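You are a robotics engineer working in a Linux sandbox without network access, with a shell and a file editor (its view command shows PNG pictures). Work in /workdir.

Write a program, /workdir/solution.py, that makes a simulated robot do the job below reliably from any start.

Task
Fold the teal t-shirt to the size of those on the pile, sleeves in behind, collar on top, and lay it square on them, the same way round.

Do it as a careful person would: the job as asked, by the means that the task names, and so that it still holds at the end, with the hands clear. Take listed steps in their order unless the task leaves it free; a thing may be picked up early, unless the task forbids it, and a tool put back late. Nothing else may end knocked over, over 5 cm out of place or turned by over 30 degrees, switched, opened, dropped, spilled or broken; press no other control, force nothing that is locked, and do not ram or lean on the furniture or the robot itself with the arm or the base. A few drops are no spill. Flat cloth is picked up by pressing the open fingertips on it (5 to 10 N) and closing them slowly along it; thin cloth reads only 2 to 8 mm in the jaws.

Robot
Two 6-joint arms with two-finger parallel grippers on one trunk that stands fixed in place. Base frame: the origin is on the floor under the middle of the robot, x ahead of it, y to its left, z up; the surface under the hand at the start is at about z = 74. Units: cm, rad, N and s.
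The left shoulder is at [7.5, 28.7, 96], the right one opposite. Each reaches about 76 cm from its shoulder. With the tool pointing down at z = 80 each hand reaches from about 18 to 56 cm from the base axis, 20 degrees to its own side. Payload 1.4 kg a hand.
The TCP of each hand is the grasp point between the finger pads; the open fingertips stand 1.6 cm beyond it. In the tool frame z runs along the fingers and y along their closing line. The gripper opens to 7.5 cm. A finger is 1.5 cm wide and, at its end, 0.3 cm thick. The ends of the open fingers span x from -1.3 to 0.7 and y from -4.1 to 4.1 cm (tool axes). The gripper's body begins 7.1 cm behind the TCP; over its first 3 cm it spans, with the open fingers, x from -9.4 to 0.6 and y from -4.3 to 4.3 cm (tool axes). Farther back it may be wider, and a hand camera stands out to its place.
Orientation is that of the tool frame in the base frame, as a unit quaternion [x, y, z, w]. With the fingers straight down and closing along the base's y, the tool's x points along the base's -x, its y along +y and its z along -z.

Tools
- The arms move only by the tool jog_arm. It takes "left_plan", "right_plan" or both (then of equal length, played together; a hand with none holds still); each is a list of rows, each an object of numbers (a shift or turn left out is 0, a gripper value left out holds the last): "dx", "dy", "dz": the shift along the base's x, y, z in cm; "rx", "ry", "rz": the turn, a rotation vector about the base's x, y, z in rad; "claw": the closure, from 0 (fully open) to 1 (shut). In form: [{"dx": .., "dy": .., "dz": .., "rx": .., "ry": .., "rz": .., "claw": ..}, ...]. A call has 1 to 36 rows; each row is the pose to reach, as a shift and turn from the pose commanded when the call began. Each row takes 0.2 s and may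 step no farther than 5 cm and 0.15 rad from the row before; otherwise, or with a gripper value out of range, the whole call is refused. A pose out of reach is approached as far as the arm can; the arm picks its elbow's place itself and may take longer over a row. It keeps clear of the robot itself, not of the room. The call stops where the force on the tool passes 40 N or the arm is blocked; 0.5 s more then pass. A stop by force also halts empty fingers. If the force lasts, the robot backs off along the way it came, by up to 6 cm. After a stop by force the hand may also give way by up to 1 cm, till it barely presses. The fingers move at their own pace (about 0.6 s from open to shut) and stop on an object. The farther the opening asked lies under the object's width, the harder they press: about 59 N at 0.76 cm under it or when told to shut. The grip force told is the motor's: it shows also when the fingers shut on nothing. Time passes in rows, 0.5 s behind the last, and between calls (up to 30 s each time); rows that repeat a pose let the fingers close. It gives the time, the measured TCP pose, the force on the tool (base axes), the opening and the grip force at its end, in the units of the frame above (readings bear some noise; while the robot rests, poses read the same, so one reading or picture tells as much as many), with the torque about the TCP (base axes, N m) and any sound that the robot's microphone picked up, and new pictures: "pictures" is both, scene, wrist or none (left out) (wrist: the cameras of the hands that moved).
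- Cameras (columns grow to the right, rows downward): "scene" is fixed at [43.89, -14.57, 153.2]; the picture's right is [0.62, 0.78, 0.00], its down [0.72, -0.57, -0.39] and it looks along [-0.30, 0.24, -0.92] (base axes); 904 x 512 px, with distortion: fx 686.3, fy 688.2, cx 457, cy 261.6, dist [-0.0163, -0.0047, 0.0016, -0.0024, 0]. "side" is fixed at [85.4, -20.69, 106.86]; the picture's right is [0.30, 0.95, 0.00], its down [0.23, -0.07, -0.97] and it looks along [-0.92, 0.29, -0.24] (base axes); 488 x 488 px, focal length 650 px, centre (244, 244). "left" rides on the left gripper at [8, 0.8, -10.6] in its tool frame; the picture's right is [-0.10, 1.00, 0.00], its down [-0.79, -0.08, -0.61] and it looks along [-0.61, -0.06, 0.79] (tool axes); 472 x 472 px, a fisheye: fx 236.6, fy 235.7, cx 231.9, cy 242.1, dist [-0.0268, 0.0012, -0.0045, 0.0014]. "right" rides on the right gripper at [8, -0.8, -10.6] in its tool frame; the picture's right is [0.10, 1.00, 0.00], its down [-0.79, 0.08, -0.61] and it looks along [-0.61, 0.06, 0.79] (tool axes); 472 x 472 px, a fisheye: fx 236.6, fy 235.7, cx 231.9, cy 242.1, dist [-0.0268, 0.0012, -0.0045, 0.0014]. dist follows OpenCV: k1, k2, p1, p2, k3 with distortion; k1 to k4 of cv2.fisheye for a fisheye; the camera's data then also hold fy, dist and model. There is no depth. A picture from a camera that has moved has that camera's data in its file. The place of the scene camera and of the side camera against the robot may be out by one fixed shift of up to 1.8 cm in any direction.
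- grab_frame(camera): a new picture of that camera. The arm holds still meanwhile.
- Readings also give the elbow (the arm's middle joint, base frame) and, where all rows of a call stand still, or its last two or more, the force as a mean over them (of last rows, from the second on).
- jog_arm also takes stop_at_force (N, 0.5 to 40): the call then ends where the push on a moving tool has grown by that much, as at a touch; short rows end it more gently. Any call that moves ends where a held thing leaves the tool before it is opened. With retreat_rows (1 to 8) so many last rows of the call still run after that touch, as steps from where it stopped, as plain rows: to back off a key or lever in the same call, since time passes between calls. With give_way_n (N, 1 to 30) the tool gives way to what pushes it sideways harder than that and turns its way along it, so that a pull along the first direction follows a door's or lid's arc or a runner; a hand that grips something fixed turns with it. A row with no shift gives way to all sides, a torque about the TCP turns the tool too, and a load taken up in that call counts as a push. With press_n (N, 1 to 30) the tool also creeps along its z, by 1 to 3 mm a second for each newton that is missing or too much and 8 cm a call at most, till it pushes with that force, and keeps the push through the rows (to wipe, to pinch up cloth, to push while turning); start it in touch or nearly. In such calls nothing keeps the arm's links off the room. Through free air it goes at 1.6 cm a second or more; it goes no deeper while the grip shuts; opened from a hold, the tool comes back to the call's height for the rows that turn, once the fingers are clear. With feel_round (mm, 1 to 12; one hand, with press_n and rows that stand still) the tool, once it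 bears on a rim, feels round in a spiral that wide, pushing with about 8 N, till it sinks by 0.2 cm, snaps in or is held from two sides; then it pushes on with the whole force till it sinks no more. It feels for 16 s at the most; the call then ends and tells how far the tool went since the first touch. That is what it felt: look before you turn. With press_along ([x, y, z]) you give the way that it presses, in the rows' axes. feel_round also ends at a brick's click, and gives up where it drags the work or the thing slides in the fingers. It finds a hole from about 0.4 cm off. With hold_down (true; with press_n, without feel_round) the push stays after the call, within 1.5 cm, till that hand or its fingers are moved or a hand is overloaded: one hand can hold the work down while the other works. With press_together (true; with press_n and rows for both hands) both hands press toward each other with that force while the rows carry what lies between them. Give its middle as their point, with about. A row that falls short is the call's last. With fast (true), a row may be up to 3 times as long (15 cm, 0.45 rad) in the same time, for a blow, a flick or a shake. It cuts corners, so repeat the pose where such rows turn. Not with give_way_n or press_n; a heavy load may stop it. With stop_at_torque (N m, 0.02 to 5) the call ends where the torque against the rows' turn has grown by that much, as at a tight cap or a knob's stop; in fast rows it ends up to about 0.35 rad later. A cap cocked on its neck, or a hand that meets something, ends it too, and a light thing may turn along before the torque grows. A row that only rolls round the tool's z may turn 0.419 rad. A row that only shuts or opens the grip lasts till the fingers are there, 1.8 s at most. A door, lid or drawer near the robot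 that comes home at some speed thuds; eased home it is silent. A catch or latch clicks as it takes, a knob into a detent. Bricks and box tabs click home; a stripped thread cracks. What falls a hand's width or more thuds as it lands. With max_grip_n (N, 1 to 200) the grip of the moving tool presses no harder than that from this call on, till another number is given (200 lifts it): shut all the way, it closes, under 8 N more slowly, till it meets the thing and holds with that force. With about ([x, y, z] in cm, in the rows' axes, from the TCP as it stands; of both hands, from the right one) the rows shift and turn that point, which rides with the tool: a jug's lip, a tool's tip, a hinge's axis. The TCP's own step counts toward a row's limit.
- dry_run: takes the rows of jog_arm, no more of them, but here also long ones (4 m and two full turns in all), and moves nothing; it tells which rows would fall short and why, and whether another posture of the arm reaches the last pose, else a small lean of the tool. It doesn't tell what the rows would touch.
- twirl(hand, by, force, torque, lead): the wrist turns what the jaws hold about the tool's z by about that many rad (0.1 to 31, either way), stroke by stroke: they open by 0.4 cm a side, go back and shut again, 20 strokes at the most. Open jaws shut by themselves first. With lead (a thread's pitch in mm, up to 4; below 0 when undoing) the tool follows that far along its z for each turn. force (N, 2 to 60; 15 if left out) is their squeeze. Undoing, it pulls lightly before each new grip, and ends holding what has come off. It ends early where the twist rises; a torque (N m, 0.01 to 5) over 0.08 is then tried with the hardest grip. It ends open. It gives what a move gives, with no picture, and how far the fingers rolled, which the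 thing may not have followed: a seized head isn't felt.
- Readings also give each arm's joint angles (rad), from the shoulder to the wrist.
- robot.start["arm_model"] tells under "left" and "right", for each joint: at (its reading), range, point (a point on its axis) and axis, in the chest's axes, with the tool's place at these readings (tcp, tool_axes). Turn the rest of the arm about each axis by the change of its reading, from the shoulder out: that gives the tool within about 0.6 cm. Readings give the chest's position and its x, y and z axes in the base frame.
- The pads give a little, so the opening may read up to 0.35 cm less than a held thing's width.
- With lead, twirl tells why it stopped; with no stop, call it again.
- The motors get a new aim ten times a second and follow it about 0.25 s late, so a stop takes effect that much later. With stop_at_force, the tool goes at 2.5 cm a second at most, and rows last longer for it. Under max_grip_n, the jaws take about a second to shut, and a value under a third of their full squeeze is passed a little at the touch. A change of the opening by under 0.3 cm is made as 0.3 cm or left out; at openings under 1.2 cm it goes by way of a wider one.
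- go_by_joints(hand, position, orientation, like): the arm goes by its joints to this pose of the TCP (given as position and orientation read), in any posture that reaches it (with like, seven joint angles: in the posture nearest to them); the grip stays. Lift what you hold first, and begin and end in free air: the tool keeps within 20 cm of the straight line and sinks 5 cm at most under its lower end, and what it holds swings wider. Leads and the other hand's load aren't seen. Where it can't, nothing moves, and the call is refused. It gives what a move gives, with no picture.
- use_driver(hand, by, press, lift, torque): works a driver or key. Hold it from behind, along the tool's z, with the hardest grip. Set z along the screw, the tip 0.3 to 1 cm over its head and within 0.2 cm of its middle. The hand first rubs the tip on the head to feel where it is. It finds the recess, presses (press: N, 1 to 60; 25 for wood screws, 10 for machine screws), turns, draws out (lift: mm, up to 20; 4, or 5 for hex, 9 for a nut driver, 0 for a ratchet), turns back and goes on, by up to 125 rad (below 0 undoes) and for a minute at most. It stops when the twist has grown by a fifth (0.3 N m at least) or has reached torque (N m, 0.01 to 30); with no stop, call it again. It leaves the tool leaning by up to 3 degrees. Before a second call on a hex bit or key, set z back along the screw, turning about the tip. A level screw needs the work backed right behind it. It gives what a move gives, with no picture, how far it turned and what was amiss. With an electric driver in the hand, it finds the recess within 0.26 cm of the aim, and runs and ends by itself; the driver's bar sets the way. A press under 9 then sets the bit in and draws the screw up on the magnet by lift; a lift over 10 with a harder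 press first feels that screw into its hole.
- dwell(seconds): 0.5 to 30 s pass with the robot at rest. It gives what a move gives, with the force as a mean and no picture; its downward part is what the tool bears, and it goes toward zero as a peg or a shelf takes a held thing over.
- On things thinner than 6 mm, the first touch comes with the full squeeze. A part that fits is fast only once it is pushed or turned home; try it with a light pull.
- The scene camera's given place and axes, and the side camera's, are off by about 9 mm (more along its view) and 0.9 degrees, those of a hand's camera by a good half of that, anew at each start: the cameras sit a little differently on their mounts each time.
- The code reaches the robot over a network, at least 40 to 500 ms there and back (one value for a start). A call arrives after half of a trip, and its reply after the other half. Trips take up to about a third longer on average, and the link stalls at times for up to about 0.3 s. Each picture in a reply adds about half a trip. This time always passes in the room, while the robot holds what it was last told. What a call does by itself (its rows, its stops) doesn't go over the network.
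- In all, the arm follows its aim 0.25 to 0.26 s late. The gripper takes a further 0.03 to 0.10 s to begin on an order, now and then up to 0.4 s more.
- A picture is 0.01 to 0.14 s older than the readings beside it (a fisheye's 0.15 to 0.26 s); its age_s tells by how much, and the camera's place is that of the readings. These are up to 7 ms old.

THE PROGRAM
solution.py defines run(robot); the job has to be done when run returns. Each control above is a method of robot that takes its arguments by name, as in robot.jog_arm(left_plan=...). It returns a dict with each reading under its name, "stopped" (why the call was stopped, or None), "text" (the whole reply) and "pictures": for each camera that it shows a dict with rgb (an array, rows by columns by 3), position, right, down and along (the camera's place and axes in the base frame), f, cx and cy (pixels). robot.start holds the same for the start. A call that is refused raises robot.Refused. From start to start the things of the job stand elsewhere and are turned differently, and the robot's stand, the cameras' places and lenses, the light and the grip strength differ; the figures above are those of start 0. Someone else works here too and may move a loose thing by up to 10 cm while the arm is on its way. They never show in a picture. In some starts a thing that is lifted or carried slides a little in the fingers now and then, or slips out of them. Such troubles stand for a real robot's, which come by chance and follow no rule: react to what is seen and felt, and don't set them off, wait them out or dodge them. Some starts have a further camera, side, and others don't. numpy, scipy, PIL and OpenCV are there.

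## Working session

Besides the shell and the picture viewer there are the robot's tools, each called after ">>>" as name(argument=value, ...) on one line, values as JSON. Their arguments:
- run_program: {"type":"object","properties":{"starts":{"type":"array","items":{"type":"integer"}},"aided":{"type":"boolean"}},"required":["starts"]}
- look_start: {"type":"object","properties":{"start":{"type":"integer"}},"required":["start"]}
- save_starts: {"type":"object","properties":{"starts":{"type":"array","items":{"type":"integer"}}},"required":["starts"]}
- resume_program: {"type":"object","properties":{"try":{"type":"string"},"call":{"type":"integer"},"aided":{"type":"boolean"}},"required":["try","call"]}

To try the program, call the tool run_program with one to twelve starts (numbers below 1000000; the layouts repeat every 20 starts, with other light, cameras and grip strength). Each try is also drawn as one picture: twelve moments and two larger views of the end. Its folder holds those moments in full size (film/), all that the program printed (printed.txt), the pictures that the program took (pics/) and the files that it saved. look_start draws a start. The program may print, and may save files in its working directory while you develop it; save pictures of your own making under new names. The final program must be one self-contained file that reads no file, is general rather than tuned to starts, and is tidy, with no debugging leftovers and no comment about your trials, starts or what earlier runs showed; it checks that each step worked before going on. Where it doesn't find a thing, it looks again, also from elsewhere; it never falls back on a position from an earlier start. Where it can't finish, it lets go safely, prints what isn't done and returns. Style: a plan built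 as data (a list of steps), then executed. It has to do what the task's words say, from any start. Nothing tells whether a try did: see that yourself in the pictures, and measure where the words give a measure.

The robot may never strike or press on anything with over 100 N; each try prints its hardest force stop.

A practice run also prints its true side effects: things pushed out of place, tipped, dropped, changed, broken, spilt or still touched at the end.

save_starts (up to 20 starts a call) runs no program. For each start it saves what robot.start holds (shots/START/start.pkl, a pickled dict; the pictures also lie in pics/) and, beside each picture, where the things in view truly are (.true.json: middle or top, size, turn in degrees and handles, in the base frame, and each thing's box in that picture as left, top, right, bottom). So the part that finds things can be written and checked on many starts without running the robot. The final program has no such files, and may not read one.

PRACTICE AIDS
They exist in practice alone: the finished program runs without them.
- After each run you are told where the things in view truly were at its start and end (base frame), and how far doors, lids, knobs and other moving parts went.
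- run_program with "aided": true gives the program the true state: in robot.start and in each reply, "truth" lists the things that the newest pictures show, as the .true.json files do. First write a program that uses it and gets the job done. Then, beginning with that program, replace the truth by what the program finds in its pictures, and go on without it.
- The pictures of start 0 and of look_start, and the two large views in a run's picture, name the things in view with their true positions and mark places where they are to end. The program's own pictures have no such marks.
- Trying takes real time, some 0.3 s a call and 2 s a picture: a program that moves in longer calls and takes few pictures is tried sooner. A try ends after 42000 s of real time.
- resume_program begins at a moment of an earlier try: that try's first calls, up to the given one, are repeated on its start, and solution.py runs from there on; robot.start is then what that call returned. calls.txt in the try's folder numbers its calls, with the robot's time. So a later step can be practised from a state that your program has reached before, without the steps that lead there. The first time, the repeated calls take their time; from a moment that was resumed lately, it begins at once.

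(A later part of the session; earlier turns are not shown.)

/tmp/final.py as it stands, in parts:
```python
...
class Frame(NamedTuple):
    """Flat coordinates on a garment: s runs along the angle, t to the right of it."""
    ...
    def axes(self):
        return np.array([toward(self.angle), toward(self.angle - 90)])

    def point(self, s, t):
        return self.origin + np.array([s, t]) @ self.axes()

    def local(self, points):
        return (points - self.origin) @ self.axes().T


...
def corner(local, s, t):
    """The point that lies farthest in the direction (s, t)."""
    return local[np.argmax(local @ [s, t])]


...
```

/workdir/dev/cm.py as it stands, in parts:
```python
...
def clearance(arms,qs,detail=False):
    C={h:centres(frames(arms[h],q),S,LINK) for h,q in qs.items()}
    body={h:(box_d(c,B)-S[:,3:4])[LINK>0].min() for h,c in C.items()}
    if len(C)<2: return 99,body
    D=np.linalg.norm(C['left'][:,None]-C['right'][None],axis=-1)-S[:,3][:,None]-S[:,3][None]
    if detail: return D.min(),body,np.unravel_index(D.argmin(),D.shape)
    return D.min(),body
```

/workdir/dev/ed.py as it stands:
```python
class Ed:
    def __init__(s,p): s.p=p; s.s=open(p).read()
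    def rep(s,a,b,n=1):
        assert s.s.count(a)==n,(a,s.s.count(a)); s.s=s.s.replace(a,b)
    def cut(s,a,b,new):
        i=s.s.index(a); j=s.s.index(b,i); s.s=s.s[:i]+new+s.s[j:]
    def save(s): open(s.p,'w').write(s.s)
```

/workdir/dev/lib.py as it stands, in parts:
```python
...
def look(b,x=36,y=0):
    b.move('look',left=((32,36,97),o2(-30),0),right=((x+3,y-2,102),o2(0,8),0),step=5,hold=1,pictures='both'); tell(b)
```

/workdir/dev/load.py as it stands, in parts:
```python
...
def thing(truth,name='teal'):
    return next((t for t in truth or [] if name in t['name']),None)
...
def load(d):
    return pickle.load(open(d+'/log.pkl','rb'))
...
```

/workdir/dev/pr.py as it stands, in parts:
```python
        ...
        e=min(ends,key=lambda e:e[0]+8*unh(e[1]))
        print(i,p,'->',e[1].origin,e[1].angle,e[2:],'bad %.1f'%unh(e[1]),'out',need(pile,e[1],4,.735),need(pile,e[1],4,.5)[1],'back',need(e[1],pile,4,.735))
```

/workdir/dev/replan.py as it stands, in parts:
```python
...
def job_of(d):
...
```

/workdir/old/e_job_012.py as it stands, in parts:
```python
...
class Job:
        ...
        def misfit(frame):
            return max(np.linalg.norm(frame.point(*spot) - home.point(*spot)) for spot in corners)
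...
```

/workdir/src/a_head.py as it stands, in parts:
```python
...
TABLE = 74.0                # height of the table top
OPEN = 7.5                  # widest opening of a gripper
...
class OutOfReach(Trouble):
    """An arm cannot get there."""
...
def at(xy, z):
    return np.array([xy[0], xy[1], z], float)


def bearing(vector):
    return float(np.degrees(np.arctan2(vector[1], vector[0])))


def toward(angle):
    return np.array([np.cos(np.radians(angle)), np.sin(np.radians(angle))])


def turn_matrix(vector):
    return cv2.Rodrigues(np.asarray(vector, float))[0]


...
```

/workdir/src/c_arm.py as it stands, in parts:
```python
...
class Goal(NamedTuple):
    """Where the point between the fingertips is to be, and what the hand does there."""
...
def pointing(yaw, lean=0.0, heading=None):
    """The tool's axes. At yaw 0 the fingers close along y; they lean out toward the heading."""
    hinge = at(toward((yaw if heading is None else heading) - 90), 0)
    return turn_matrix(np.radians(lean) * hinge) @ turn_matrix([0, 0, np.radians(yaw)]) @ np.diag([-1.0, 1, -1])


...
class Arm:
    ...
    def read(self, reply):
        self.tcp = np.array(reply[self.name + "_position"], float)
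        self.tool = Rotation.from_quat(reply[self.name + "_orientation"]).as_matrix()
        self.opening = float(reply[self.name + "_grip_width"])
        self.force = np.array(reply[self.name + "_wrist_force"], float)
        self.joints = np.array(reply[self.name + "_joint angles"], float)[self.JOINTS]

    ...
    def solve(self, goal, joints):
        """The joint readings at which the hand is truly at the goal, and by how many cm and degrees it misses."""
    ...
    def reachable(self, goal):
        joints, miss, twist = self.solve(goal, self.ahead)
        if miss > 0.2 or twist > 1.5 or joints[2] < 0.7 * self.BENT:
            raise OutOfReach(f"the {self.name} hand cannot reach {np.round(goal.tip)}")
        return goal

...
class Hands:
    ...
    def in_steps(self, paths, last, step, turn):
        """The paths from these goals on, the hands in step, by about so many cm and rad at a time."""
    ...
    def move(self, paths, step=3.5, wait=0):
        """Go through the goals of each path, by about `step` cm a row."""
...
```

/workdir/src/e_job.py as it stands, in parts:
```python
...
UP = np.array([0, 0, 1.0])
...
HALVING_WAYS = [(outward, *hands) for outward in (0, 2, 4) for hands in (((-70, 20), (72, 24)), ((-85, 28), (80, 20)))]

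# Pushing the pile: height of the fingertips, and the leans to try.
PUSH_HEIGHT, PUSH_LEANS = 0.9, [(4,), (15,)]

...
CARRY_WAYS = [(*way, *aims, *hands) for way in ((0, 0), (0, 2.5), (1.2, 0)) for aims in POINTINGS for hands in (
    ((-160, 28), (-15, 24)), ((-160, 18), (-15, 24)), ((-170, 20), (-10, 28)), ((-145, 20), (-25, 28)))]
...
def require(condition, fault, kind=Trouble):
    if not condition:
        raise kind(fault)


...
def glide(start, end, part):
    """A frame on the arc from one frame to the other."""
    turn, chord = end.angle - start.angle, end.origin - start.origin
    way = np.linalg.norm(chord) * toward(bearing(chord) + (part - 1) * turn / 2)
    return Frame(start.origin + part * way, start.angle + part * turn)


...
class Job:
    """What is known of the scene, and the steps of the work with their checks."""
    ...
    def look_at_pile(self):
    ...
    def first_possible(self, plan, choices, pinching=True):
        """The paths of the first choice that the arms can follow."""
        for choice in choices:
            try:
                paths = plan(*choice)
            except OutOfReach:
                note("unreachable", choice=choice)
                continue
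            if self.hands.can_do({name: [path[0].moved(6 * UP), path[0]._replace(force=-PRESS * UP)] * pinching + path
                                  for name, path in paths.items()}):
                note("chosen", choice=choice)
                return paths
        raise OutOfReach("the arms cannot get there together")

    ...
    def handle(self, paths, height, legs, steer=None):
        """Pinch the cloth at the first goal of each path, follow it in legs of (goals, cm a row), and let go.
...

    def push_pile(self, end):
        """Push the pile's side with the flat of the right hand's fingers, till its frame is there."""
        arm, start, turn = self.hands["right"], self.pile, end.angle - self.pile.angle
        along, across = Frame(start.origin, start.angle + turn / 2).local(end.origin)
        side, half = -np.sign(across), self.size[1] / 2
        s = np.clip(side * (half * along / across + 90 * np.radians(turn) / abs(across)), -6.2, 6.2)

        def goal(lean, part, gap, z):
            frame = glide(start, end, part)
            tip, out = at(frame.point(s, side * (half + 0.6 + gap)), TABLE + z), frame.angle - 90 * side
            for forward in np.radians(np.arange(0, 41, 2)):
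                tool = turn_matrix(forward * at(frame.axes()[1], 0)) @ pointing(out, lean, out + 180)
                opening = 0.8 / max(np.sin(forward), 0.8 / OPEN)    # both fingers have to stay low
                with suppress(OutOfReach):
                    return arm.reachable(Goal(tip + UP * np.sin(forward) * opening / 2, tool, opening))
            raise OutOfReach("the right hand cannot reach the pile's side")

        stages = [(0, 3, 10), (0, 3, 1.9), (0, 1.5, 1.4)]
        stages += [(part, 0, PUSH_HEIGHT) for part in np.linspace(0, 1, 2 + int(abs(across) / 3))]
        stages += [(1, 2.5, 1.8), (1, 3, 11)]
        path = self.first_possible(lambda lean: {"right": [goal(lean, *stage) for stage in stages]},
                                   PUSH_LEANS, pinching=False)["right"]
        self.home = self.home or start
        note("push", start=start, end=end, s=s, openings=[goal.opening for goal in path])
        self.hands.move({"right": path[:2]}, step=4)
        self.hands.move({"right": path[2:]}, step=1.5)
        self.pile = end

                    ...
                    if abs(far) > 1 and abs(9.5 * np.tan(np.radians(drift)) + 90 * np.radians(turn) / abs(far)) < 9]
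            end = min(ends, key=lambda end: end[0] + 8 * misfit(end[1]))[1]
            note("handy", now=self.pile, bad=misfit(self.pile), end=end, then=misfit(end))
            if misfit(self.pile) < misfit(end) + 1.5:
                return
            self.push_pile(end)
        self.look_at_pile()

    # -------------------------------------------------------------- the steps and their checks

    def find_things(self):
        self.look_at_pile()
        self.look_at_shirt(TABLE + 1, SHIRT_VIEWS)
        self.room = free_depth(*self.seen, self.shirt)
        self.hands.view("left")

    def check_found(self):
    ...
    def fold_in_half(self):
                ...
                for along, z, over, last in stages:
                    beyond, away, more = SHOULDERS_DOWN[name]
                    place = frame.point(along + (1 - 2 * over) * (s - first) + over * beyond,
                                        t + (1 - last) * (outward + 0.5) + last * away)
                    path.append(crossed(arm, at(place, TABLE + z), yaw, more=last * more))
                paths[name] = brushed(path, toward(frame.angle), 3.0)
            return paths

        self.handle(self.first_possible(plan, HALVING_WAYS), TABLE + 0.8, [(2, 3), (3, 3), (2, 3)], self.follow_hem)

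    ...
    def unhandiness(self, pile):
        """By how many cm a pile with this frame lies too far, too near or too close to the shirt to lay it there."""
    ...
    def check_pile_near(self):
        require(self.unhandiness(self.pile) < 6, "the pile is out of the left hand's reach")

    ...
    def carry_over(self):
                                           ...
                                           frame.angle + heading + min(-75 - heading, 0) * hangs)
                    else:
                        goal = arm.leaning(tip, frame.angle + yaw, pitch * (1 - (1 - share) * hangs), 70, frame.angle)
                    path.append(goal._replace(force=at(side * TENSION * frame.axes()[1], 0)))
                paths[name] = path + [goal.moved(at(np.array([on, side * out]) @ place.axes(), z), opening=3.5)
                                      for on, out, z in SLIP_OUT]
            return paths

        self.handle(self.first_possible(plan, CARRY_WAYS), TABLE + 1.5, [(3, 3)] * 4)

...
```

View /workdir/view/g.jpg

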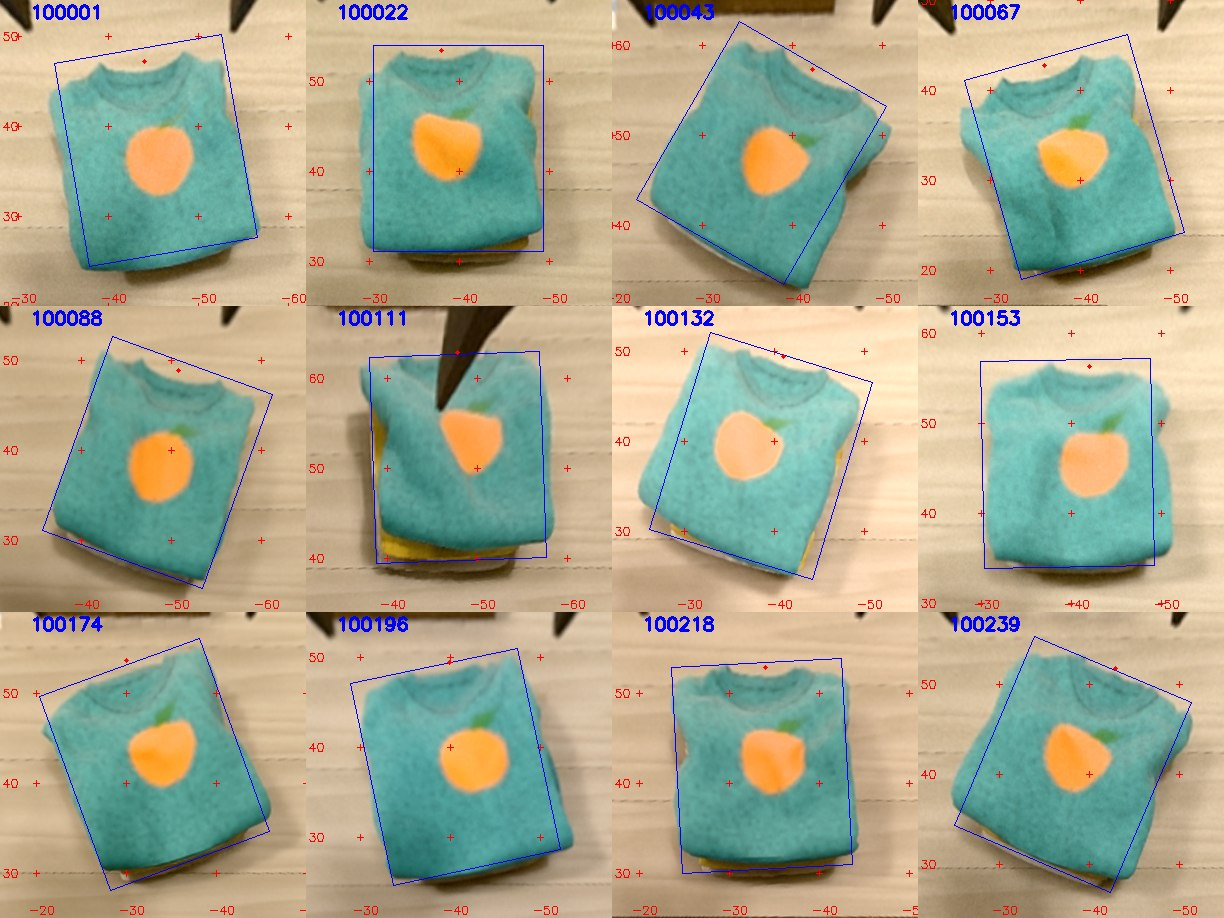

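```bash
cd /workdir; cat > dev/wd.py <<'EOF'
exec(open('dev/load.py').read())
# wd.py RUNS: widths and lateral places through the steps
R=[]; S=((1,-1),(1,1),(-1,1),(-1,-1))
for run in sys.argv[1:]:
  for d in sorted(glob.glob(f'runs/{run}_*')):
    L=load(d); ix=lambda tag:[i for i,e in enumerate(L) if e.get('tag')==tag]
    if not ix('placed'): continue
    tr=lambda i,n='teal': next(thing(x['reply'].get('truth'),n) for x in L[:i][::-1] if 'reply' in x and thing(x['reply'].get('truth'),n))
    st=L[ix('strip')[-1]]['widths']; t0=tr(ix('half')[0]); F=Frame(np.array(t0['centre'][:2]),L[ix('half')[0]]['frame'][1]); c=F.local(np.array(t0['corners'])[:,:2]); c=np.array([corner(c,a,b) for a,b in S])
    nk0=F.local(np.array(t0['neck'][:2]))[1]-c[2:,1].mean()
    ic=ix('carry')[0]; C=L[ic]; t1=tr(ic); B=Frame(np.array(C['box'][0]),C['box'][1]); c1=B.local(np.array(t1['corners'])[:,:2]); c1=np.array([corner(c1,a,b) for a,b in S]); nk1=B.local(np.array(t1['neck'][:2]))[1]-c1[:,1].mean()
    ip=ix('placed')[0]; t2=tr(ip); y=tr(ip,'yellow t'); P=Frame(np.array(y['centre'][:2]),y['yaw']+90); c2=P.local(np.array(t2['corners'])[:,:2]); c2=np.array([corner(c2,a,b) for a,b in S])
    if np.linalg.norm(np.array(t2['own_corners'])[:2,:2]-t2['neck'][:2],axis=1).max()>18: continue
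    pl=L[ip]; pe=P.local(np.array(C['pile'][0]))
    R.append([int(d.split('start')[-1]),st[0],st[2],st[4],c[2,1]-c[3,1],c[1,1]-c[0,1],nk0,C['width'],c1[1,1]-c1[0,1],c1[2,1]-c1[3,1],nk1,pl['size'][1]+19.5,c2[1,1]-c2[0,1],c2[2,1]-c2[3,1],P.local(np.array(t2['neck'][:2]))[1]-c2[:,1].mean(),*(c2[:,1]-np.array(S)[:,1]*9.45),P.local(np.array(t2['centre'][:2]))[1],pe[1],C['pile'][1]-P.angle])
R=np.array(R); N='n st7 st23 st39 Tsh Them nk0 wImg Tfr Tbk nk1 wImg Tfr Tbk nk2 FL FR BR BL mid pileT pileA'.split(); print(' '.join('%5s'%k for k in N))
for r in R[-12:]: print('%5d'%r[0],' '.join('%5.1f'%v for v in r[1:]))
print('mean ',' '.join('%5.1f'%v for v in R[:,1:].mean(0))); print('sd   ',' '.join('%5.1f'%v for v in R[:,1:].std(0))); pickle.dump((R,N),open('/tmp/wd.pkl','wb'))
EOF
python dev/wd.py 037 038 039
```

```text
Traceback (most recent call last):
  File "/workdir/dev/wd.py", line 15, in <module>
    R.append([int(d.split('start')[-1]),st[0],st[2],st[4],c[2,1]-c[3,1],c[1,1]-c[0,1],nk0,C['width'],c1[1,1]-c1[0,1],c1[2,1]-c1[3,1],nk1,pl['size'][1]+19.5,c2[1,1]-c2[0,1],c2[2,1]-c2[3,1],P.local(np.array(t2['neck'][:2]))[1]-c2[:,1].mean(),*(c2[:,1]-np.array(S)[:,1]*9.45),P.local(np.array(t2['centre'][:2]))[1],pe[1],C['pile'][1]-P.angle])
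                                                                                                                                         ~~^^^^^^^^
KeyError: 'size'
```

```bash
cd /workdir; sed -i "s/pl\['size'\]\[1\]+19.5/pl.get('size',[0,np.nan])[1]+19.5/; s/R\[:,1:\].mean(0)/np.nanmean(R[:,1:],0)/; s/R\[:,1:\].std(0)/np.nanstd(R[:,1:],0)/" dev/wd.py; python dev/wd.py 037 038 039
```

```text
    n   st7  st23  st39   Tsh  Them   nk0  wImg   Tfr   Tbk   nk1  wImg   Tfr   Tbk   nk2    FL    FR    BR    BL   mid pileT pileA
 6960  19.1  19.0  19.1  19.5  19.0  -0.1  20.1  18.9  19.7   1.4  19.7  20.0  19.5  -0.0  -1.6  -0.5  -0.1  -0.6  -0.5  -0.3  -0.2
 6984  19.5  19.1  18.6  19.4  17.8   0.7  20.7  18.7  19.6   1.4  20.5  19.8  19.6   1.0  -0.6   0.3  -0.9  -1.6  -0.6  -0.1  -1.0
 7005  18.8  19.1  18.9  18.4  19.5   1.1  20.8  15.4  18.9   2.9  19.3  19.1  19.6   0.8  -0.2   0.0   0.0  -0.6  -0.2  -0.1  -0.6
 7026  18.1  17.6  18.2  19.3  18.8   0.6  20.0  18.0  17.8   1.5  19.0  19.9  17.6   0.0  -1.9  -0.9  -0.9   0.4  -0.6   0.0  -0.5
 7049  17.9  18.0  19.3  17.5  19.8  -0.1  19.9  18.7  19.5   0.4  19.6  18.8  19.1  -1.5  -1.4  -1.5   0.7   0.6  -0.1  -0.2   0.5
 7070  19.3  19.3  19.3  19.1  18.6   0.5  21.2  19.1  19.9   1.8  20.3  20.7  19.7  -0.1  -1.2   0.6   0.6  -0.2  -0.2  -0.1  -1.2
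 7095  18.6  18.6  18.7  18.2  18.7   1.0  20.6  18.6  18.9   1.8  20.6  19.3  18.4   0.9  -0.8  -0.4  -0.3   0.2  -0.2   0.1  -0.5
 7117  18.9  18.1  17.7  19.6  17.1   0.4  21.3  19.0  19.5   1.2  19.5  19.1  19.4  -0.1  -0.1   0.2   1.5   0.9   0.5   0.0   0.1
 7136  19.2  19.3  19.0  18.8  18.4   0.5  21.0  18.3  19.7   1.4  20.2  20.1  19.7   0.0  -1.4  -0.2   0.8   0.0  -0.1  -0.1  -0.2
 7158  18.6  18.0  19.0  19.3  19.3   0.7  20.5  17.6  18.8   1.3  19.5  18.4  19.3   0.1   1.0   0.4  -0.3  -0.7   0.1   0.3  -1.3
 7179  19.6  19.0  18.4  19.5  18.4   0.4  21.5  19.1  19.9   2.4  20.3  20.7  19.4   0.1  -1.8   0.0   1.5   1.0   0.2   0.0   0.8
 7187  19.5  19.3  19.3  19.4  19.5   0.9  21.5  18.8  20.4   2.3  21.0  19.1  20.6   0.4   0.6   0.8   2.1   0.4   1.2  -0.2   0.4
mean   18.9  18.7  18.9  18.9  18.9   0.5  20.7  18.4  19.4   1.5  19.9  19.8  19.3   0.3  -0.9  -0.0   0.2  -0.2  -0.1  -0.0   0.0
sd      0.6   0.6   0.5   0.7   0.8   0.4   0.6   0.9   0.6   0.5   0.6   0.7   0.7   0.6   0.8   0.7   0.9   0.8   0.6   0.2   0.6
```

```bash
cd /workdir; cat > dev/lay.py <<'EOF'
exec(open('dev/load.py').read())
seen={}
for d in sorted(glob.glob('runs/03[789]_*')):
    n=int(d.split('start')[-1])%20
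    if n in seen: continue
    L=load(d); trs=[x['reply'].get('truth') for x in L if 'reply' in x]
    t=next(thing(tr) for tr in trs if thing(tr)); y=next(thing(tr,'yellow t') for tr in trs if thing(tr,'yellow t')); o=np.array(t['own_corners'])
    g=lambda tag:[e for e in L if e.get('tag')==tag]
    seen[n]=[*g('place')[0]['room'],*t['centre'][:2],bearing(o[0,:2]-t['neck'][:2])-90,*y['centre'][:2],y['yaw']+90,len(g('push')),*g('carry')[0]['pile'][0],g('carry')[0]['pile'][1],[e for e in g('handy') if 'bring' in e['where']][-1]['bad']]
print('lay room0 room1 | shirt x y yaw | pile x y ang | pushes  carried-to x y ang bad')
for n,r in sorted(seen.items(),key=lambda kv:kv[1][1]): print('%2d'%n,' '.join('%6.1f'%v for v in r))
EOF
python dev/lay.py; sed -n 1,60p dev/cm.py; cat dev/replan.py
```

```text
lay room0 room1 | shirt x y yaw | pile x y ang | pushes  carried-to x y ang bad
16   17.5   56.2   31.4    3.2   -7.9   38.2  -41.2   14.0    2.0   36.4  -27.1    4.3    1.2
 7   16.2   57.0   30.7   -2.2   -3.6   32.5  -40.8   19.0    2.0   31.3  -31.7    2.8    4.6
 1   16.8   60.8   35.4    1.2    4.9   37.7  -45.8   11.0    2.0   35.6  -28.5    6.5    1.9
17   17.0   61.2   37.2   -8.7    6.5   40.4  -47.6   16.0    2.0   37.1  -29.8   12.1    1.4
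19   16.0   61.8   36.5    5.4  -16.8   40.2  -39.7  -22.0    2.0   41.3  -29.4   20.4    1.1
 5   16.5   62.0   36.2   10.5  -13.1   36.0  -27.9   -2.0    0.0   35.6  -27.8   -1.8    1.6
12   16.2   62.0   30.5   -2.2   -9.8   38.1  -39.6  -14.0    2.0   38.9  -27.6    7.3    0.3
14   16.2   62.2   31.9    2.0   -2.4   42.6  -34.2   22.0    2.0   40.4  -29.1   19.3    0.3
15   19.5   66.0   37.8    2.6  -16.8   40.2  -36.1   -1.0    2.0   39.6  -27.7    7.3    0.6
 3   19.5   66.0   42.8    2.5    6.9   48.0  -37.9  -32.0    3.0   48.9  -22.6   32.3    0.5
 8   19.8   66.0   42.7   -8.5   -8.2   38.4  -49.8  -15.0    2.0   39.0  -28.1   11.4    0.0
 6   19.5   66.2   33.9   -9.5   -9.1   44.9  -46.7   -5.0    2.0   42.6  -27.7   20.2    0.2
 9   19.5   66.2   42.6    7.1    2.8   47.8  -35.4   13.0    2.0   44.8  -26.8   23.6    0.6
10   19.2   66.2   33.3    0.1   -4.9   45.3  -40.6   16.0    3.0   40.5  -29.5   21.9    0.8
 4   19.8   66.5   39.6   -1.8  -10.3   38.6  -40.8   12.0    2.0   36.5  -27.8    3.6    1.2
 0   20.0   66.8   39.4    2.7    4.9   45.3  -38.8  -12.0    3.0   44.7  -25.4   23.5    0.0
11   24.5   71.0   36.6  -11.9    2.1   50.4  -49.9    3.0    2.0   44.7  -26.0   22.9    0.2
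 2   24.5   71.0   46.5   -1.5    0.0   42.2  -40.6    6.0    2.0   40.1  -29.4   17.6    0.4
13   24.5   71.0   47.9   -3.9  -17.2   45.6  -40.3   -1.0    2.0   43.3  -27.4   21.6    0.3
18   24.5   71.8   46.9    3.5    1.1   41.9  -34.5    6.0    2.0   40.4  -29.0   16.7    0.2
# clearance model (dev only): spheres on the links
import numpy as np, cv2, pickle, os
def frames(arm,q):
    turn,shift,P,A=np.eye(3),np.zeros(3),[],[]
    for point,axis,angle in zip(arm.points,arm.axes,q-arm.zero):
        P.append(turn@point+shift); A.append(turn@axis); turn=turn@cv2.Rodrigues(axis*angle)[0]; shift=P[-1]-turn@point
    def fr(o,u,n):
        u=u-n*(u@n); u=u/np.linalg.norm(u); return np.c_[u,n,np.cross(u,n),o]
    return np.array([fr(P[1],P[2]-P[1],A[1]),fr(P[2],P[3]-P[2],A[2]),fr(P[3],A[4],A[3]),fr(P[5],A[5],A[4]),np.c_[turn@arm.home[1],turn@arm.home[0]+shift]])
def centres(F,S,link): return np.einsum('...kij,kj->...ki',F[...,link,:,:],np.c_[S[:,:3],np.ones(len(S))])
def box_d(C,B):
    q=np.abs(C[...,None,:]-B[:,:3])-B[:,3:6]; return np.linalg.norm(np.maximum(q,0),axis=-1)+np.minimum(q.max(-1),0)-B[:,6]
if os.path.exists('/workdir/dev/cm_fit.pkl'): S,LINK,B=pickle.load(open('/workdir/dev/cm_fit.pkl','rb'))
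def clearance(arms,qs,detail=False):
    C={h:centres(frames(arms[h],q),S,LINK) for h,q in qs.items()}
    body={h:(box_d(c,B)-S[:,3:4])[LINK>0].min() for h,c in C.items()}
    if len(C)<2: return 99,body
    D=np.linalg.norm(C['left'][:,None]-C['right'][None],axis=-1)-S[:,3][:,None]-S[:,3][None]
    if detail: return D.min(),body,np.unravel_index(D.argmin(),D.shape)
    return D.min(),body
exec(open('dev/load.py').read())
import cm
def note(*a,**k): pass
def job_of(d):
    L=load(d); k=next(i for i,e in enumerate(L) if e.get('tag')=='carry'); n=int(d.split('start')[-1])
    start=pickle.load(open('shots/4/start.pkl','rb')); start['pictures']={}
    class R: pass
    r=R(); r.start=start; j=Job(r)
    i=max(i for i,e in enumerate(L[:k]) if e['kind']=='view' and 'check_halved' in e['where'])
    j.shirt=find_shirt(*mkview(L[i]).from_above(TABLE+1.5),60); c=L[k]; j.pile=Frame(np.array(c['pile'][0]),c['pile'][1]); j.size=np.array([22.9,18.9])
    h=next(e for e in L if e.get('tag')=='half'); F=Frame(np.array(h['frame'][0]),h['frame'][1]); j.hem=Frame(F.point(h['hem'],h['width']/2),F.angle),h['width']
    for name in HANDS: j.hands[name].errors=[e for e in L[:k] if e['kind']=='view' and e['name']==name][-1]['errors']
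    return j
def report(j,paths,verbose=True):
    fine=j.hands.in_steps(paths,{n:g[0] for n,g in paths.items()},6.5,0.4); q={h:j.hands[h].ahead for h in HANDS}; out=[]
    for i,(gl,gr) in enumerate(zip(fine['left'],fine['right'])):
        q={h:j.hands[h].solve(g,q[h])[0] for h,g in zip(HANDS,(gl,gr))}
        D,body,(a,b)=cm.clearance(j.hands.arms,q,True); out.append((D,body['left'],body['right']))
        if verbose: print(i+1,gl.tip,gr.tip,'arms %.1f (%d,%d) body %.1f %.1f'%(D,cm.LINK[a],cm.LINK[b],body['left'],body['right']))
    return np.array(out)
if __name__=='__main__':
  for d in sys.argv[1:]:
    j=job_of(glob.glob(f'runs/*_start{d}')[-1])
    def can(paths): report(j,paths); return True
    j.hands.can_do=can; j.handle=lambda *a:None; j.carry_over()
```

```bash
cd /workdir; cat > dev/mc.py <<'EOF'
exec(open('dev/replan.py').read().split("if __name__")[0])
# mc.py SEED N: the pile's pushes and the carry planned for random pile poses
rng=np.random.default_rng(int(sys.argv[1])); BASE={10:'039_start7187',15:'039_start7005',20:'039_start7070',25:'039_start7158'}; ROOM={10:17,15:16.5,20:19.5,25:24.5}
JOBS={e:job_of('runs/'+d) for e,d in BASE.items()}; out=[]
for k in range(int(sys.argv[2])):
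    edge=rng.choice([10,10,15,20,25]); j=JOBS[edge]; j.room=ROOM[edge],edge+46.5; j.home=None; j.beneath=None
    p0=Frame(np.array([max(edge+rng.uniform(17,30),29.5+rng.uniform(0,2)),rng.uniform(-52,-27)]),rng.uniform(-35,33)); j.pile=p0; log=[]
    def can(paths):
        fine=j.hands.in_steps(paths,{n:g[0] for n,g in paths.items()},6.5,0.4); q={h:j.hands[h].ahead for h in paths}
        for gs in zip(*fine.values()):
            q={h:j.hands[h].solve(g,q[h])[0] for h,g in zip(paths,gs)}; D,body=cm.clearance(j.hands.arms,q)
            if min(D,*body.values())<0: return False
        return True
    j.hands.can_do=can; j.hands.move=lambda *a,**k:None; j.handle=lambda *a:None; j.look_at_pile=lambda:None
    def push(end,j=j):
        Job.push_pile(j,end); log.append('p'); j.pile=Frame(end.origin+rng.normal(0,0.7,2),end.angle+rng.normal(0,2.5))
    j.push_pile=push; res='ok'
    def note(tag,**k):
        if tag=='chosen' and len(k['choice'])>4: log.append('way%d'%CARRY_WAYS.index(k['choice']))
    for name,f in (('bring',j.bring_pile_near),('near',j.check_pile_near),('carry',j.carry_over),('back',j.put_pile_back),('isback',j.check_pile_back)):
        try: f()
        except Trouble as t:
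            log.append(name+'!')
            if name in('near','carry','isback'): res='FAIL '+name; break
        if name=='bring': p1=j.pile; bad=j.unhandiness(p1)
    out.append(res)
    if res!='ok' or bad>3.5 or any('!' in x for x in log): print(edge,p0.origin,round(p0.angle),'->',p1.origin,round(p1.angle),'bad %.1f'%bad,' '.join(log),res,flush=True)
print(sum(r=='ok' for r in out),'of',len(out))
EOF
export OMP_NUM_THREADS=1; (timeout 550 python dev/mc.py 1 50 > /tmp/m1.txt 2>&1 &) ; time timeout 550 python dev/mc.py 2 50; sleep 5; cat /tmp/m1.txt
```

```text
10 [ 30.4 -35.3] -6 -> [ 34.2 -21.4] -8 bad 3.6 p way3 p ok
25 [ 49.5 -39.3] 31 -> [ 49.5 -39.3] 31 bad 19.2 bring! near! FAIL near
25 [ 49.1 -41.8] 31 -> [ 49.1 -41.8] 31 bad 22.0 bring! near! FAIL near
25 [ 49.9 -50.9] 25 -> [ 49.9 -50.9] 25 bad 34.5 bring! near! FAIL near
15 [ 38.1 -49.1] 31 -> [ 38.1 -49.1] 31 bad 25.6 bring! near! FAIL near
10 [ 30.8 -43. ] 12 -> [ 31.8 -31.6] -1 bad 4.9 p way0 p ok
15 [ 32.7 -30.7] 17 -> [ 32.7 -30.7] 17 bad 4.9 way2 ok
25 [ 53.3 -32.5] -31 -> [ 52.6 -19. ] 29 bad 0.0 p way0 back! isback! FAIL isback
10 [ 30.4 -48.3] 28 -> [ 29.1 -32.9] -1 bad 6.5 p near! FAIL near
25 [ 51.7 -50.8] 9 -> [ 51.7 -50.8] 9 bad 37.5 bring! near! FAIL near
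25 [ 51.2 -45. ] 20 -> [ 51.2 -45. ] 20 bad 28.6 bring! near! FAIL near
10 [ 33.1 -29.9] 7 -> [ 33.1 -29.9] 7 bad 3.7 way0 ok
42 of 50
10 [ 33.3 -28. ] 14 -> [ 33.3 -28. ] 14 bad 4.3 way0 ok
10 [ 34. -48.] 31 -> [ 32.4 -28.6] -4 bad 4.0 p way0 back! isback! FAIL isback
10 [ 31.2 -30.5] 25 -> [ 31.1 -32.5] 13 bad 5.7 p way12 p ok
10 [ 30.7 -36. ] 20 -> [ 29.5 -30.8] 3 bad 5.9 p way0 back! isback! FAIL isback
25 [ 44.8 -50.4] 21 -> [ 44.8 -50.4] 21 bad 30.5 bring! near! FAIL near
10 [ 31.1 -27.7] 18 -> [ 31.8 -30.8] 0 bad 4.0 p way0 p ok
25 [ 49.1 -48.9] 31 -> [ 49.1 -48.9] 31 bad 31.0 bring! near! FAIL near
10 [ 34.2 -29.1] 23 -> [ 34.2 -29.1] 23 bad 4.2 carry! FAIL carry
real	2m7.612s
user	2m3.826s
sys	0m0.208s
```

```bash
cd /workdir; mkdir -p old/src040; cp src/* old/src040/; cat /tmp/m1.txt | tail -8; cat > /tmp/dbg.py <<'EOF'
exec(open('dev/replan.py').read().split("if __name__")[0])
j=job_of('runs/039_start7158'); arm=j.hands['right']; print(arm.limits.T.round(2).tolist())
np.set_printoptions(precision=2)
for P,side in (((49.5,-39.3,31),1),((51.7,-50.8,9),1),((38.1,-49.1,31),1),((52.6,-19,29),-1),((53.3,-32.5,-31),-1),((34,-48,31),-1),((30.7,-36,20),-1)):
  frame=Frame(np.array(P[:2]),P[2]); print(P,side)
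  for s in (-6,0,6):
    o=[]
    for gap,z in ((3,10),(3,1.9),(0,0.9)):
      tip,out=at(frame.point(s,side*(9.45+0.6+gap)),TABLE+z),frame.angle-90*side; best=None
      for forward in np.radians(np.arange(0,41,4)):
        tool=turn_matrix(forward*at(frame.axes()[1],0))@pointing(out,4,out+180)
        q,m,t=arm.solve(Goal(tip,tool,1),arm.ahead); ok=m<0.2 and t<1.5 and q[2]>0.7*arm.BENT
        if ok: best='ok %d'%np.degrees(forward); break
        c=(m+t/5+max(0,0.735-q[2]))
        if best is None or c<bc: best,bc='NO f%d m%.1f t%.0f q%s'%(np.degrees(forward),m,t,q),c
      o.append(best)
    print('   ',s,' | '.join(o))
EOF
python /tmp/dbg.py
```

```text
10 [ 31.2 -30.5] 25 -> [ 31.1 -32.5] 13 bad 5.7 p way12 p ok
10 [ 30.7 -36. ] 20 -> [ 29.5 -30.8] 3 bad 5.9 p way0 back! isback! FAIL isback
25 [ 44.8 -50.4] 21 -> [ 44.8 -50.4] 21 bad 30.5 bring! near! FAIL near
10 [ 31.1 -27.7] 18 -> [ 31.8 -30.8] 0 bad 4.0 p way0 p ok
25 [ 49.1 -48.9] 31 -> [ 49.1 -48.9] 31 bad 31.0 bring! near! FAIL near
10 [ 34.2 -29.1] 23 -> [ 34.2 -29.1] 23 bad 4.2 carry! FAIL carry
25 [ 51.4 -44.8] 30 -> [ 51.4 -44.8] 30 bad 27.6 bring! near! FAIL near
44 of 50
[[-2.57, -1.52, 0.36, -1.52, 0.05, -2.05], [3.01, 2.05, 3.04, 1.52, 3.09, 2.05]]
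(49.5, -39.3, 31) 1
    -6 ok 32 | ok 24 | ok 8
    0 NO f40 m0.0 t0 q[-0.63  1.17  0.68  1.02  0.9   0.48] | ok 40 | ok 24
    6 NO f40 m0.0 t2 q[-0.54  1.33  0.38  1.06  0.93  0.63] | NO f40 m0.0 t0 q[-0.54  1.49  0.38  0.93  0.93  0.61] | ok 36
(51.7, -50.8, 9) 1
    -6 ok 36 | ok 32 | ok 20
    0 NO f40 m0.0 t0 q[-0.84  1.33  0.38  1.04  0.95  0.7 ] | NO f40 m0.0 t0 q[-0.84  1.4   0.57  0.79  0.95  0.69] | ok 32
    6 NO f40 m0.1 t7 q[-0.76  1.35  0.38  0.83  1.    0.88] | NO f40 m0.1 t5 q[-0.76  1.5   0.38  0.71  1.01  0.86] | NO f40 m0.0 t0 q[-0.73  1.51  0.38  0.79  1.    0.83]
(38.1, -49.1, 31) 1
    -6 NO f40 m0.0 t0 q[-1.04  1.25  0.53  1.44  0.87 -0.04] | NO f28 m0.0 t0 q[-0.98  1.27  0.73  1.17  1.08  0.05] | ok 0
    0 NO f40 m0.0 t0 q[-0.92  1.21  0.61  1.3   0.87  0.12] | ok 36 | ok 0
    6 NO f40 m0.0 t0 q[-0.81  1.25  0.54  1.24  0.87  0.26] | NO f40 m0.0 t0 q[-0.81  1.32  0.7   0.99  0.87  0.26] | ok 16
(52.6, -19, 29) -1
    -6 ok 0 | ok 0 | ok 0
    0 ok 0 | ok 0 | ok 0
    6 ok 4 | ok 4 | ok 0
(53.3, -32.5, -31) -1
    -6 ok 16 | ok 12 | ok 4
    0 ok 28 | ok 24 | ok 16
    6 ok 40 | ok 40 | ok 32
(34, -48, 31) -1
    -6 NO f0 m0.3 t14 q[-0.13 -0.38  2.69  0.79  1.79 -2.03] | NO f0 m0.3 t14 q[-0.13  0.    2.87  0.22  1.79 -2.03] | NO f0 m0.3 t19 q[-0.22  0.18  2.77  0.16  1.82 -2.03]
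    0 NO f0 m0.1 t6 q[-0.04 -0.21  2.55  0.74  1.69 -2.03] | NO f0 m0.1 t6 q[-0.04  0.1   2.72  0.27  1.69 -2.03] | NO f0 m0.2 t11 q[-0.11  0.24  2.63  0.22  1.73 -2.03]
    6 ok 0 | ok 0 | NO f0 m0.1 t5 q[-0.02  0.33  2.46  0.3   1.67 -2.03]
(30.7, -36, 20) -1
    -6 ok 0 | ok 0 | ok 0
    0 ok 0 | ok 0 | ok 0
    6 ok 0 | ok 0 | ok 0
```

```bash
cd /workdir; cat > /tmp/e.py <<'EOF'
exec(open('dev/ed.py').read()); e=Ed('src/e_job.py')
e.rep('"""The paths of the first choice that the arms can follow."""','"""The first choice whose paths the arms can follow, and these paths."""')
e.rep('''                note("chosen", choice=choice)
                return paths''','''                note("chosen", choice=choice)
                return choice, paths''')
e.rep('''        self.handle(self.first_possible(plan, HALVING_WAYS), TABLE + 0.8, [(2, 3), (3, 3), (2, 3)], self.follow_hem)''','''        _, paths = self.first_possible(plan, HALVING_WAYS)
        self.handle(paths, TABLE + 0.8, [(2, 3), (3, 3), (2, 3)], self.follow_hem)''')
e.rep('''        self.handle(self.first_possible(plan, CARRY_WAYS), TABLE + 1.5, [(3, 3)] * 4)''','''        _, paths = self.first_possible(plan, CARRY_WAYS)
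        self.handle(paths, TABLE + 1.5, [(3, 3)] * 4)''')
s=e.s if hasattr(e,'s') else None
e.save()
src=open('src/e_job.py').read()
a=src.index('    def push_pile(self, end):'); b=src.index('    # -------------------------------------------------------------- the steps and their checks')
src=src[:a]+'''    def push(self, end, lean, room):
        """The path on which the flat of the right hand's fingers pushes the pile's side, till its frame is there."""
        arm, start, turn = self.hands["right"], self.pile, end.angle - self.pile.angle
        along, across = Frame(start.origin, start.angle + turn / 2).local(end.origin)
        side, half = -np.sign(across), self.size[1] / 2
        s = np.clip(side * (half * along / across + 90 * np.radians(turn) / abs(across)), -6.2, 6.2)

        def goal(part, gap, z):
            frame = glide(start, end, part)
            tip, out = at(frame.point(s, side * (half + 0.6 + gap)), TABLE + z), frame.angle - 90 * side
            for forward in np.radians(np.arange(0, 41, 2)):
                tool = turn_matrix(forward * at(frame.axes()[1], 0)) @ pointing(out, lean, out + 180)
                opening = 0.8 / max(np.sin(forward), 0.8 / OPEN)    # both fingers have to stay low
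                with suppress(OutOfReach):
                    return arm.reachable(Goal(tip + UP * np.sin(forward) * opening / 2, tool, opening))
            raise OutOfReach("the right hand cannot reach the pile's side")

        stages = [(0, 3 * room - 6, 10), (0, room, 1.9), (0, room / 2, 1.4)]
        stages += [(part, 0, PUSH_HEIGHT) for part in np.linspace(0, 1, 2 + int(abs(across) / 3))]
        stages += [(1, room - 0.5, 1.8), (1, room, 11)]
        return {"right": [goal(*stage) for stage in stages]}

    def slide_pile(self, misfit):
        """Push the pile sideways along arcs, as long as that makes the misfit of its frame much less."""
        self.look_at_pile()
        for _ in range(4):
            origin, angle = self.pile
            ends = [(abs(far) + 0.2 * abs(turn) + 0.3 * abs(drift),
                     Frame(origin + far * toward(angle + turn / 2 + 90 + drift), angle + turn))
                    for far in range(-28, 29) for drift in range(-10, 11, 5) for turn in range(-60, 61, 4)
                    if abs(far) > 1 and abs(9.5 * np.tan(np.radians(drift)) + 90 * np.radians(turn) / abs(far)) < 9]
            ends = [end for _, end in sorted(ends, key=lambda end: end[0] + 8 * misfit(end[1]))]
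            due = misfit(self.pile) - 1.5
            note("handy", now=self.pile, bad=misfit(self.pile), end=ends[0], then=misfit(ends[0]))
            if misfit(ends[0]) > due:
                return
            choices = [(end, *way) for end in ends[::8] if misfit(end) <= due for way in PUSH_WAYS]
            (end, *_), paths = self.first_possible(self.push, choices, pinching=False)
            self.home = self.home or self.pile
            note("push", start=self.pile, end=end, openings=[goal.opening for goal in paths["right"]])
            self.hands.move({"right": paths["right"][:2]}, step=4)
            self.hands.move({"right": paths["right"][2:]}, step=1.5)
            self.pile = end
            self.look_at_pile()

'''+src[b:]
src=src.replace('''# Pushing the pile: height of the fingertips, and the leans to try.
PUSH_HEIGHT, PUSH_LEANS = 0.9, [(4,), (15,)]''','''# Pushing the pile: height of the fingertips; ways to try: their lean, how far beside it they come down.
PUSH_HEIGHT, PUSH_WAYS = 0.9, [(4, 3.0), (15, 3.0), (4, 2.0)]''')
src=src.replace('require(self.unhandiness(self.pile) < 6,','require(self.unhandiness(self.pile) < 9,')
open('src/e_job.py','w').write(src)
s=open('dev/mc.py').read()
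s=s.replace("; j.look_at_pile=lambda:None","")
s=s.replace('''    def push(end,j=j):
        Job.push_pile(j,end); log.append('p'); j.pile=Frame(end.origin+rng.normal(0,0.7,2),end.angle+rng.normal(0,2.5))
    j.push_pile=push; res='ok'
''','''    def look(j=j):
        if j.pile is not j.last: j.pile=j.last=Frame(j.pile.origin+rng.normal(0,0.7,2),j.pile.angle+rng.normal(0,2.5)); log.append('p(%.0f,%.0f,%.0f)'%(*j.pile.origin,j.pile.angle))
    j.last=p0; j.look_at_pile=look; res='ok'; t0=time.time()
''').replace("' '.join(log),res,","' '.join(log),res,'%.0fs'%(time.time()-t0),").replace("any('!' in x for x in log)","any('!' in x for x in log) or time.time()-t0>8")
s=s.replace("for k in range(int(sys.argv[2])):\n","for k in range(int(sys.argv[2])):\n    rng=np.random.default_rng(1000*int(sys.argv[1])+k)\n")
open('dev/mc.py','w').write(s)
EOF
python /tmp/e.py; export OMP_NUM_THREADS=1; (timeout 560 python dev/mc.py 1 50 > /tmp/m1.txt 2>&1 &) ; time timeout 560 python dev/mc.py 2 50; sleep 5; cat /tmp/m1.txt
```

```text
10 [ 30.5 -27.9] -6 -> [ 30.5 -27.9] -6 bad 5.5 way0 ok 1s
25 [ 54.5 -48.2] 12 -> [ 54.4 -19. ] 31 bad 1.2 p(57,-25,1) p(54,-19,31) way0 p(55,-46,-8) p(54,-47,10) ok 68s
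10 [ 31.4 -41.9] 13 -> [ 31.8 -30.6] 1 bad 4.0 p(32,-31,1) way0 p(32,-42,10) ok 3s
10 [ 30.1 -32. ] 33 -> [ 29.3 -24.5] 2 bad 5.9 p(29,-24,2) way0 p(31,-31,20) ok 3s
10 [ 30.3 -33.3] 0 -> [ 30.3 -33.3] 0 bad 6.2 way0 ok 1s
25 [ 54.8 -51.5] 25 -> [ 54.8 -51.5] 25 bad 39.2 bring! near! FAIL near 228s
20 [ 45.6 -46.2] 32 -> [ 45.6 -46.2] 32 bad 24.9 bring! near! FAIL near 149s
10 [ 30.5 -35.5] 16 -> [ 31.7 -30.4] 2 bad 4.2 p(32,-30,2) way0 p(32,-35,15) ok 3s
10 [ 30.8 -40.8] 13 -> [ 32.2 -30.6] 5 bad 4.2 p(32,-31,5) way0 p(31,-41,0) ok 3s
20 [ 44.3 -51.7] 27 -> [ 44.3 -51.7] 27 bad 31.5 bring! near! FAIL near 156s
10 [ 31.1 -37.6] 32 -> [ 30.9 -30. ] 2 bad 4.8 p(31,-30,2) way0 p(32,-37,17) ok 3s
10 [ 31.9 -28.4] 0 -> [ 31.9 -28.4] 0 bad 3.9 way0 ok 1s
10 [ 31.  -40.6] 4 -> [ 32.5 -29.9] -3 bad 4.1 p(33,-30,-3) way0 p(32,-41,7) ok 3s
49 of 50
real	9m20.031s
user	9m4.990s
sys	0m0.245s
```

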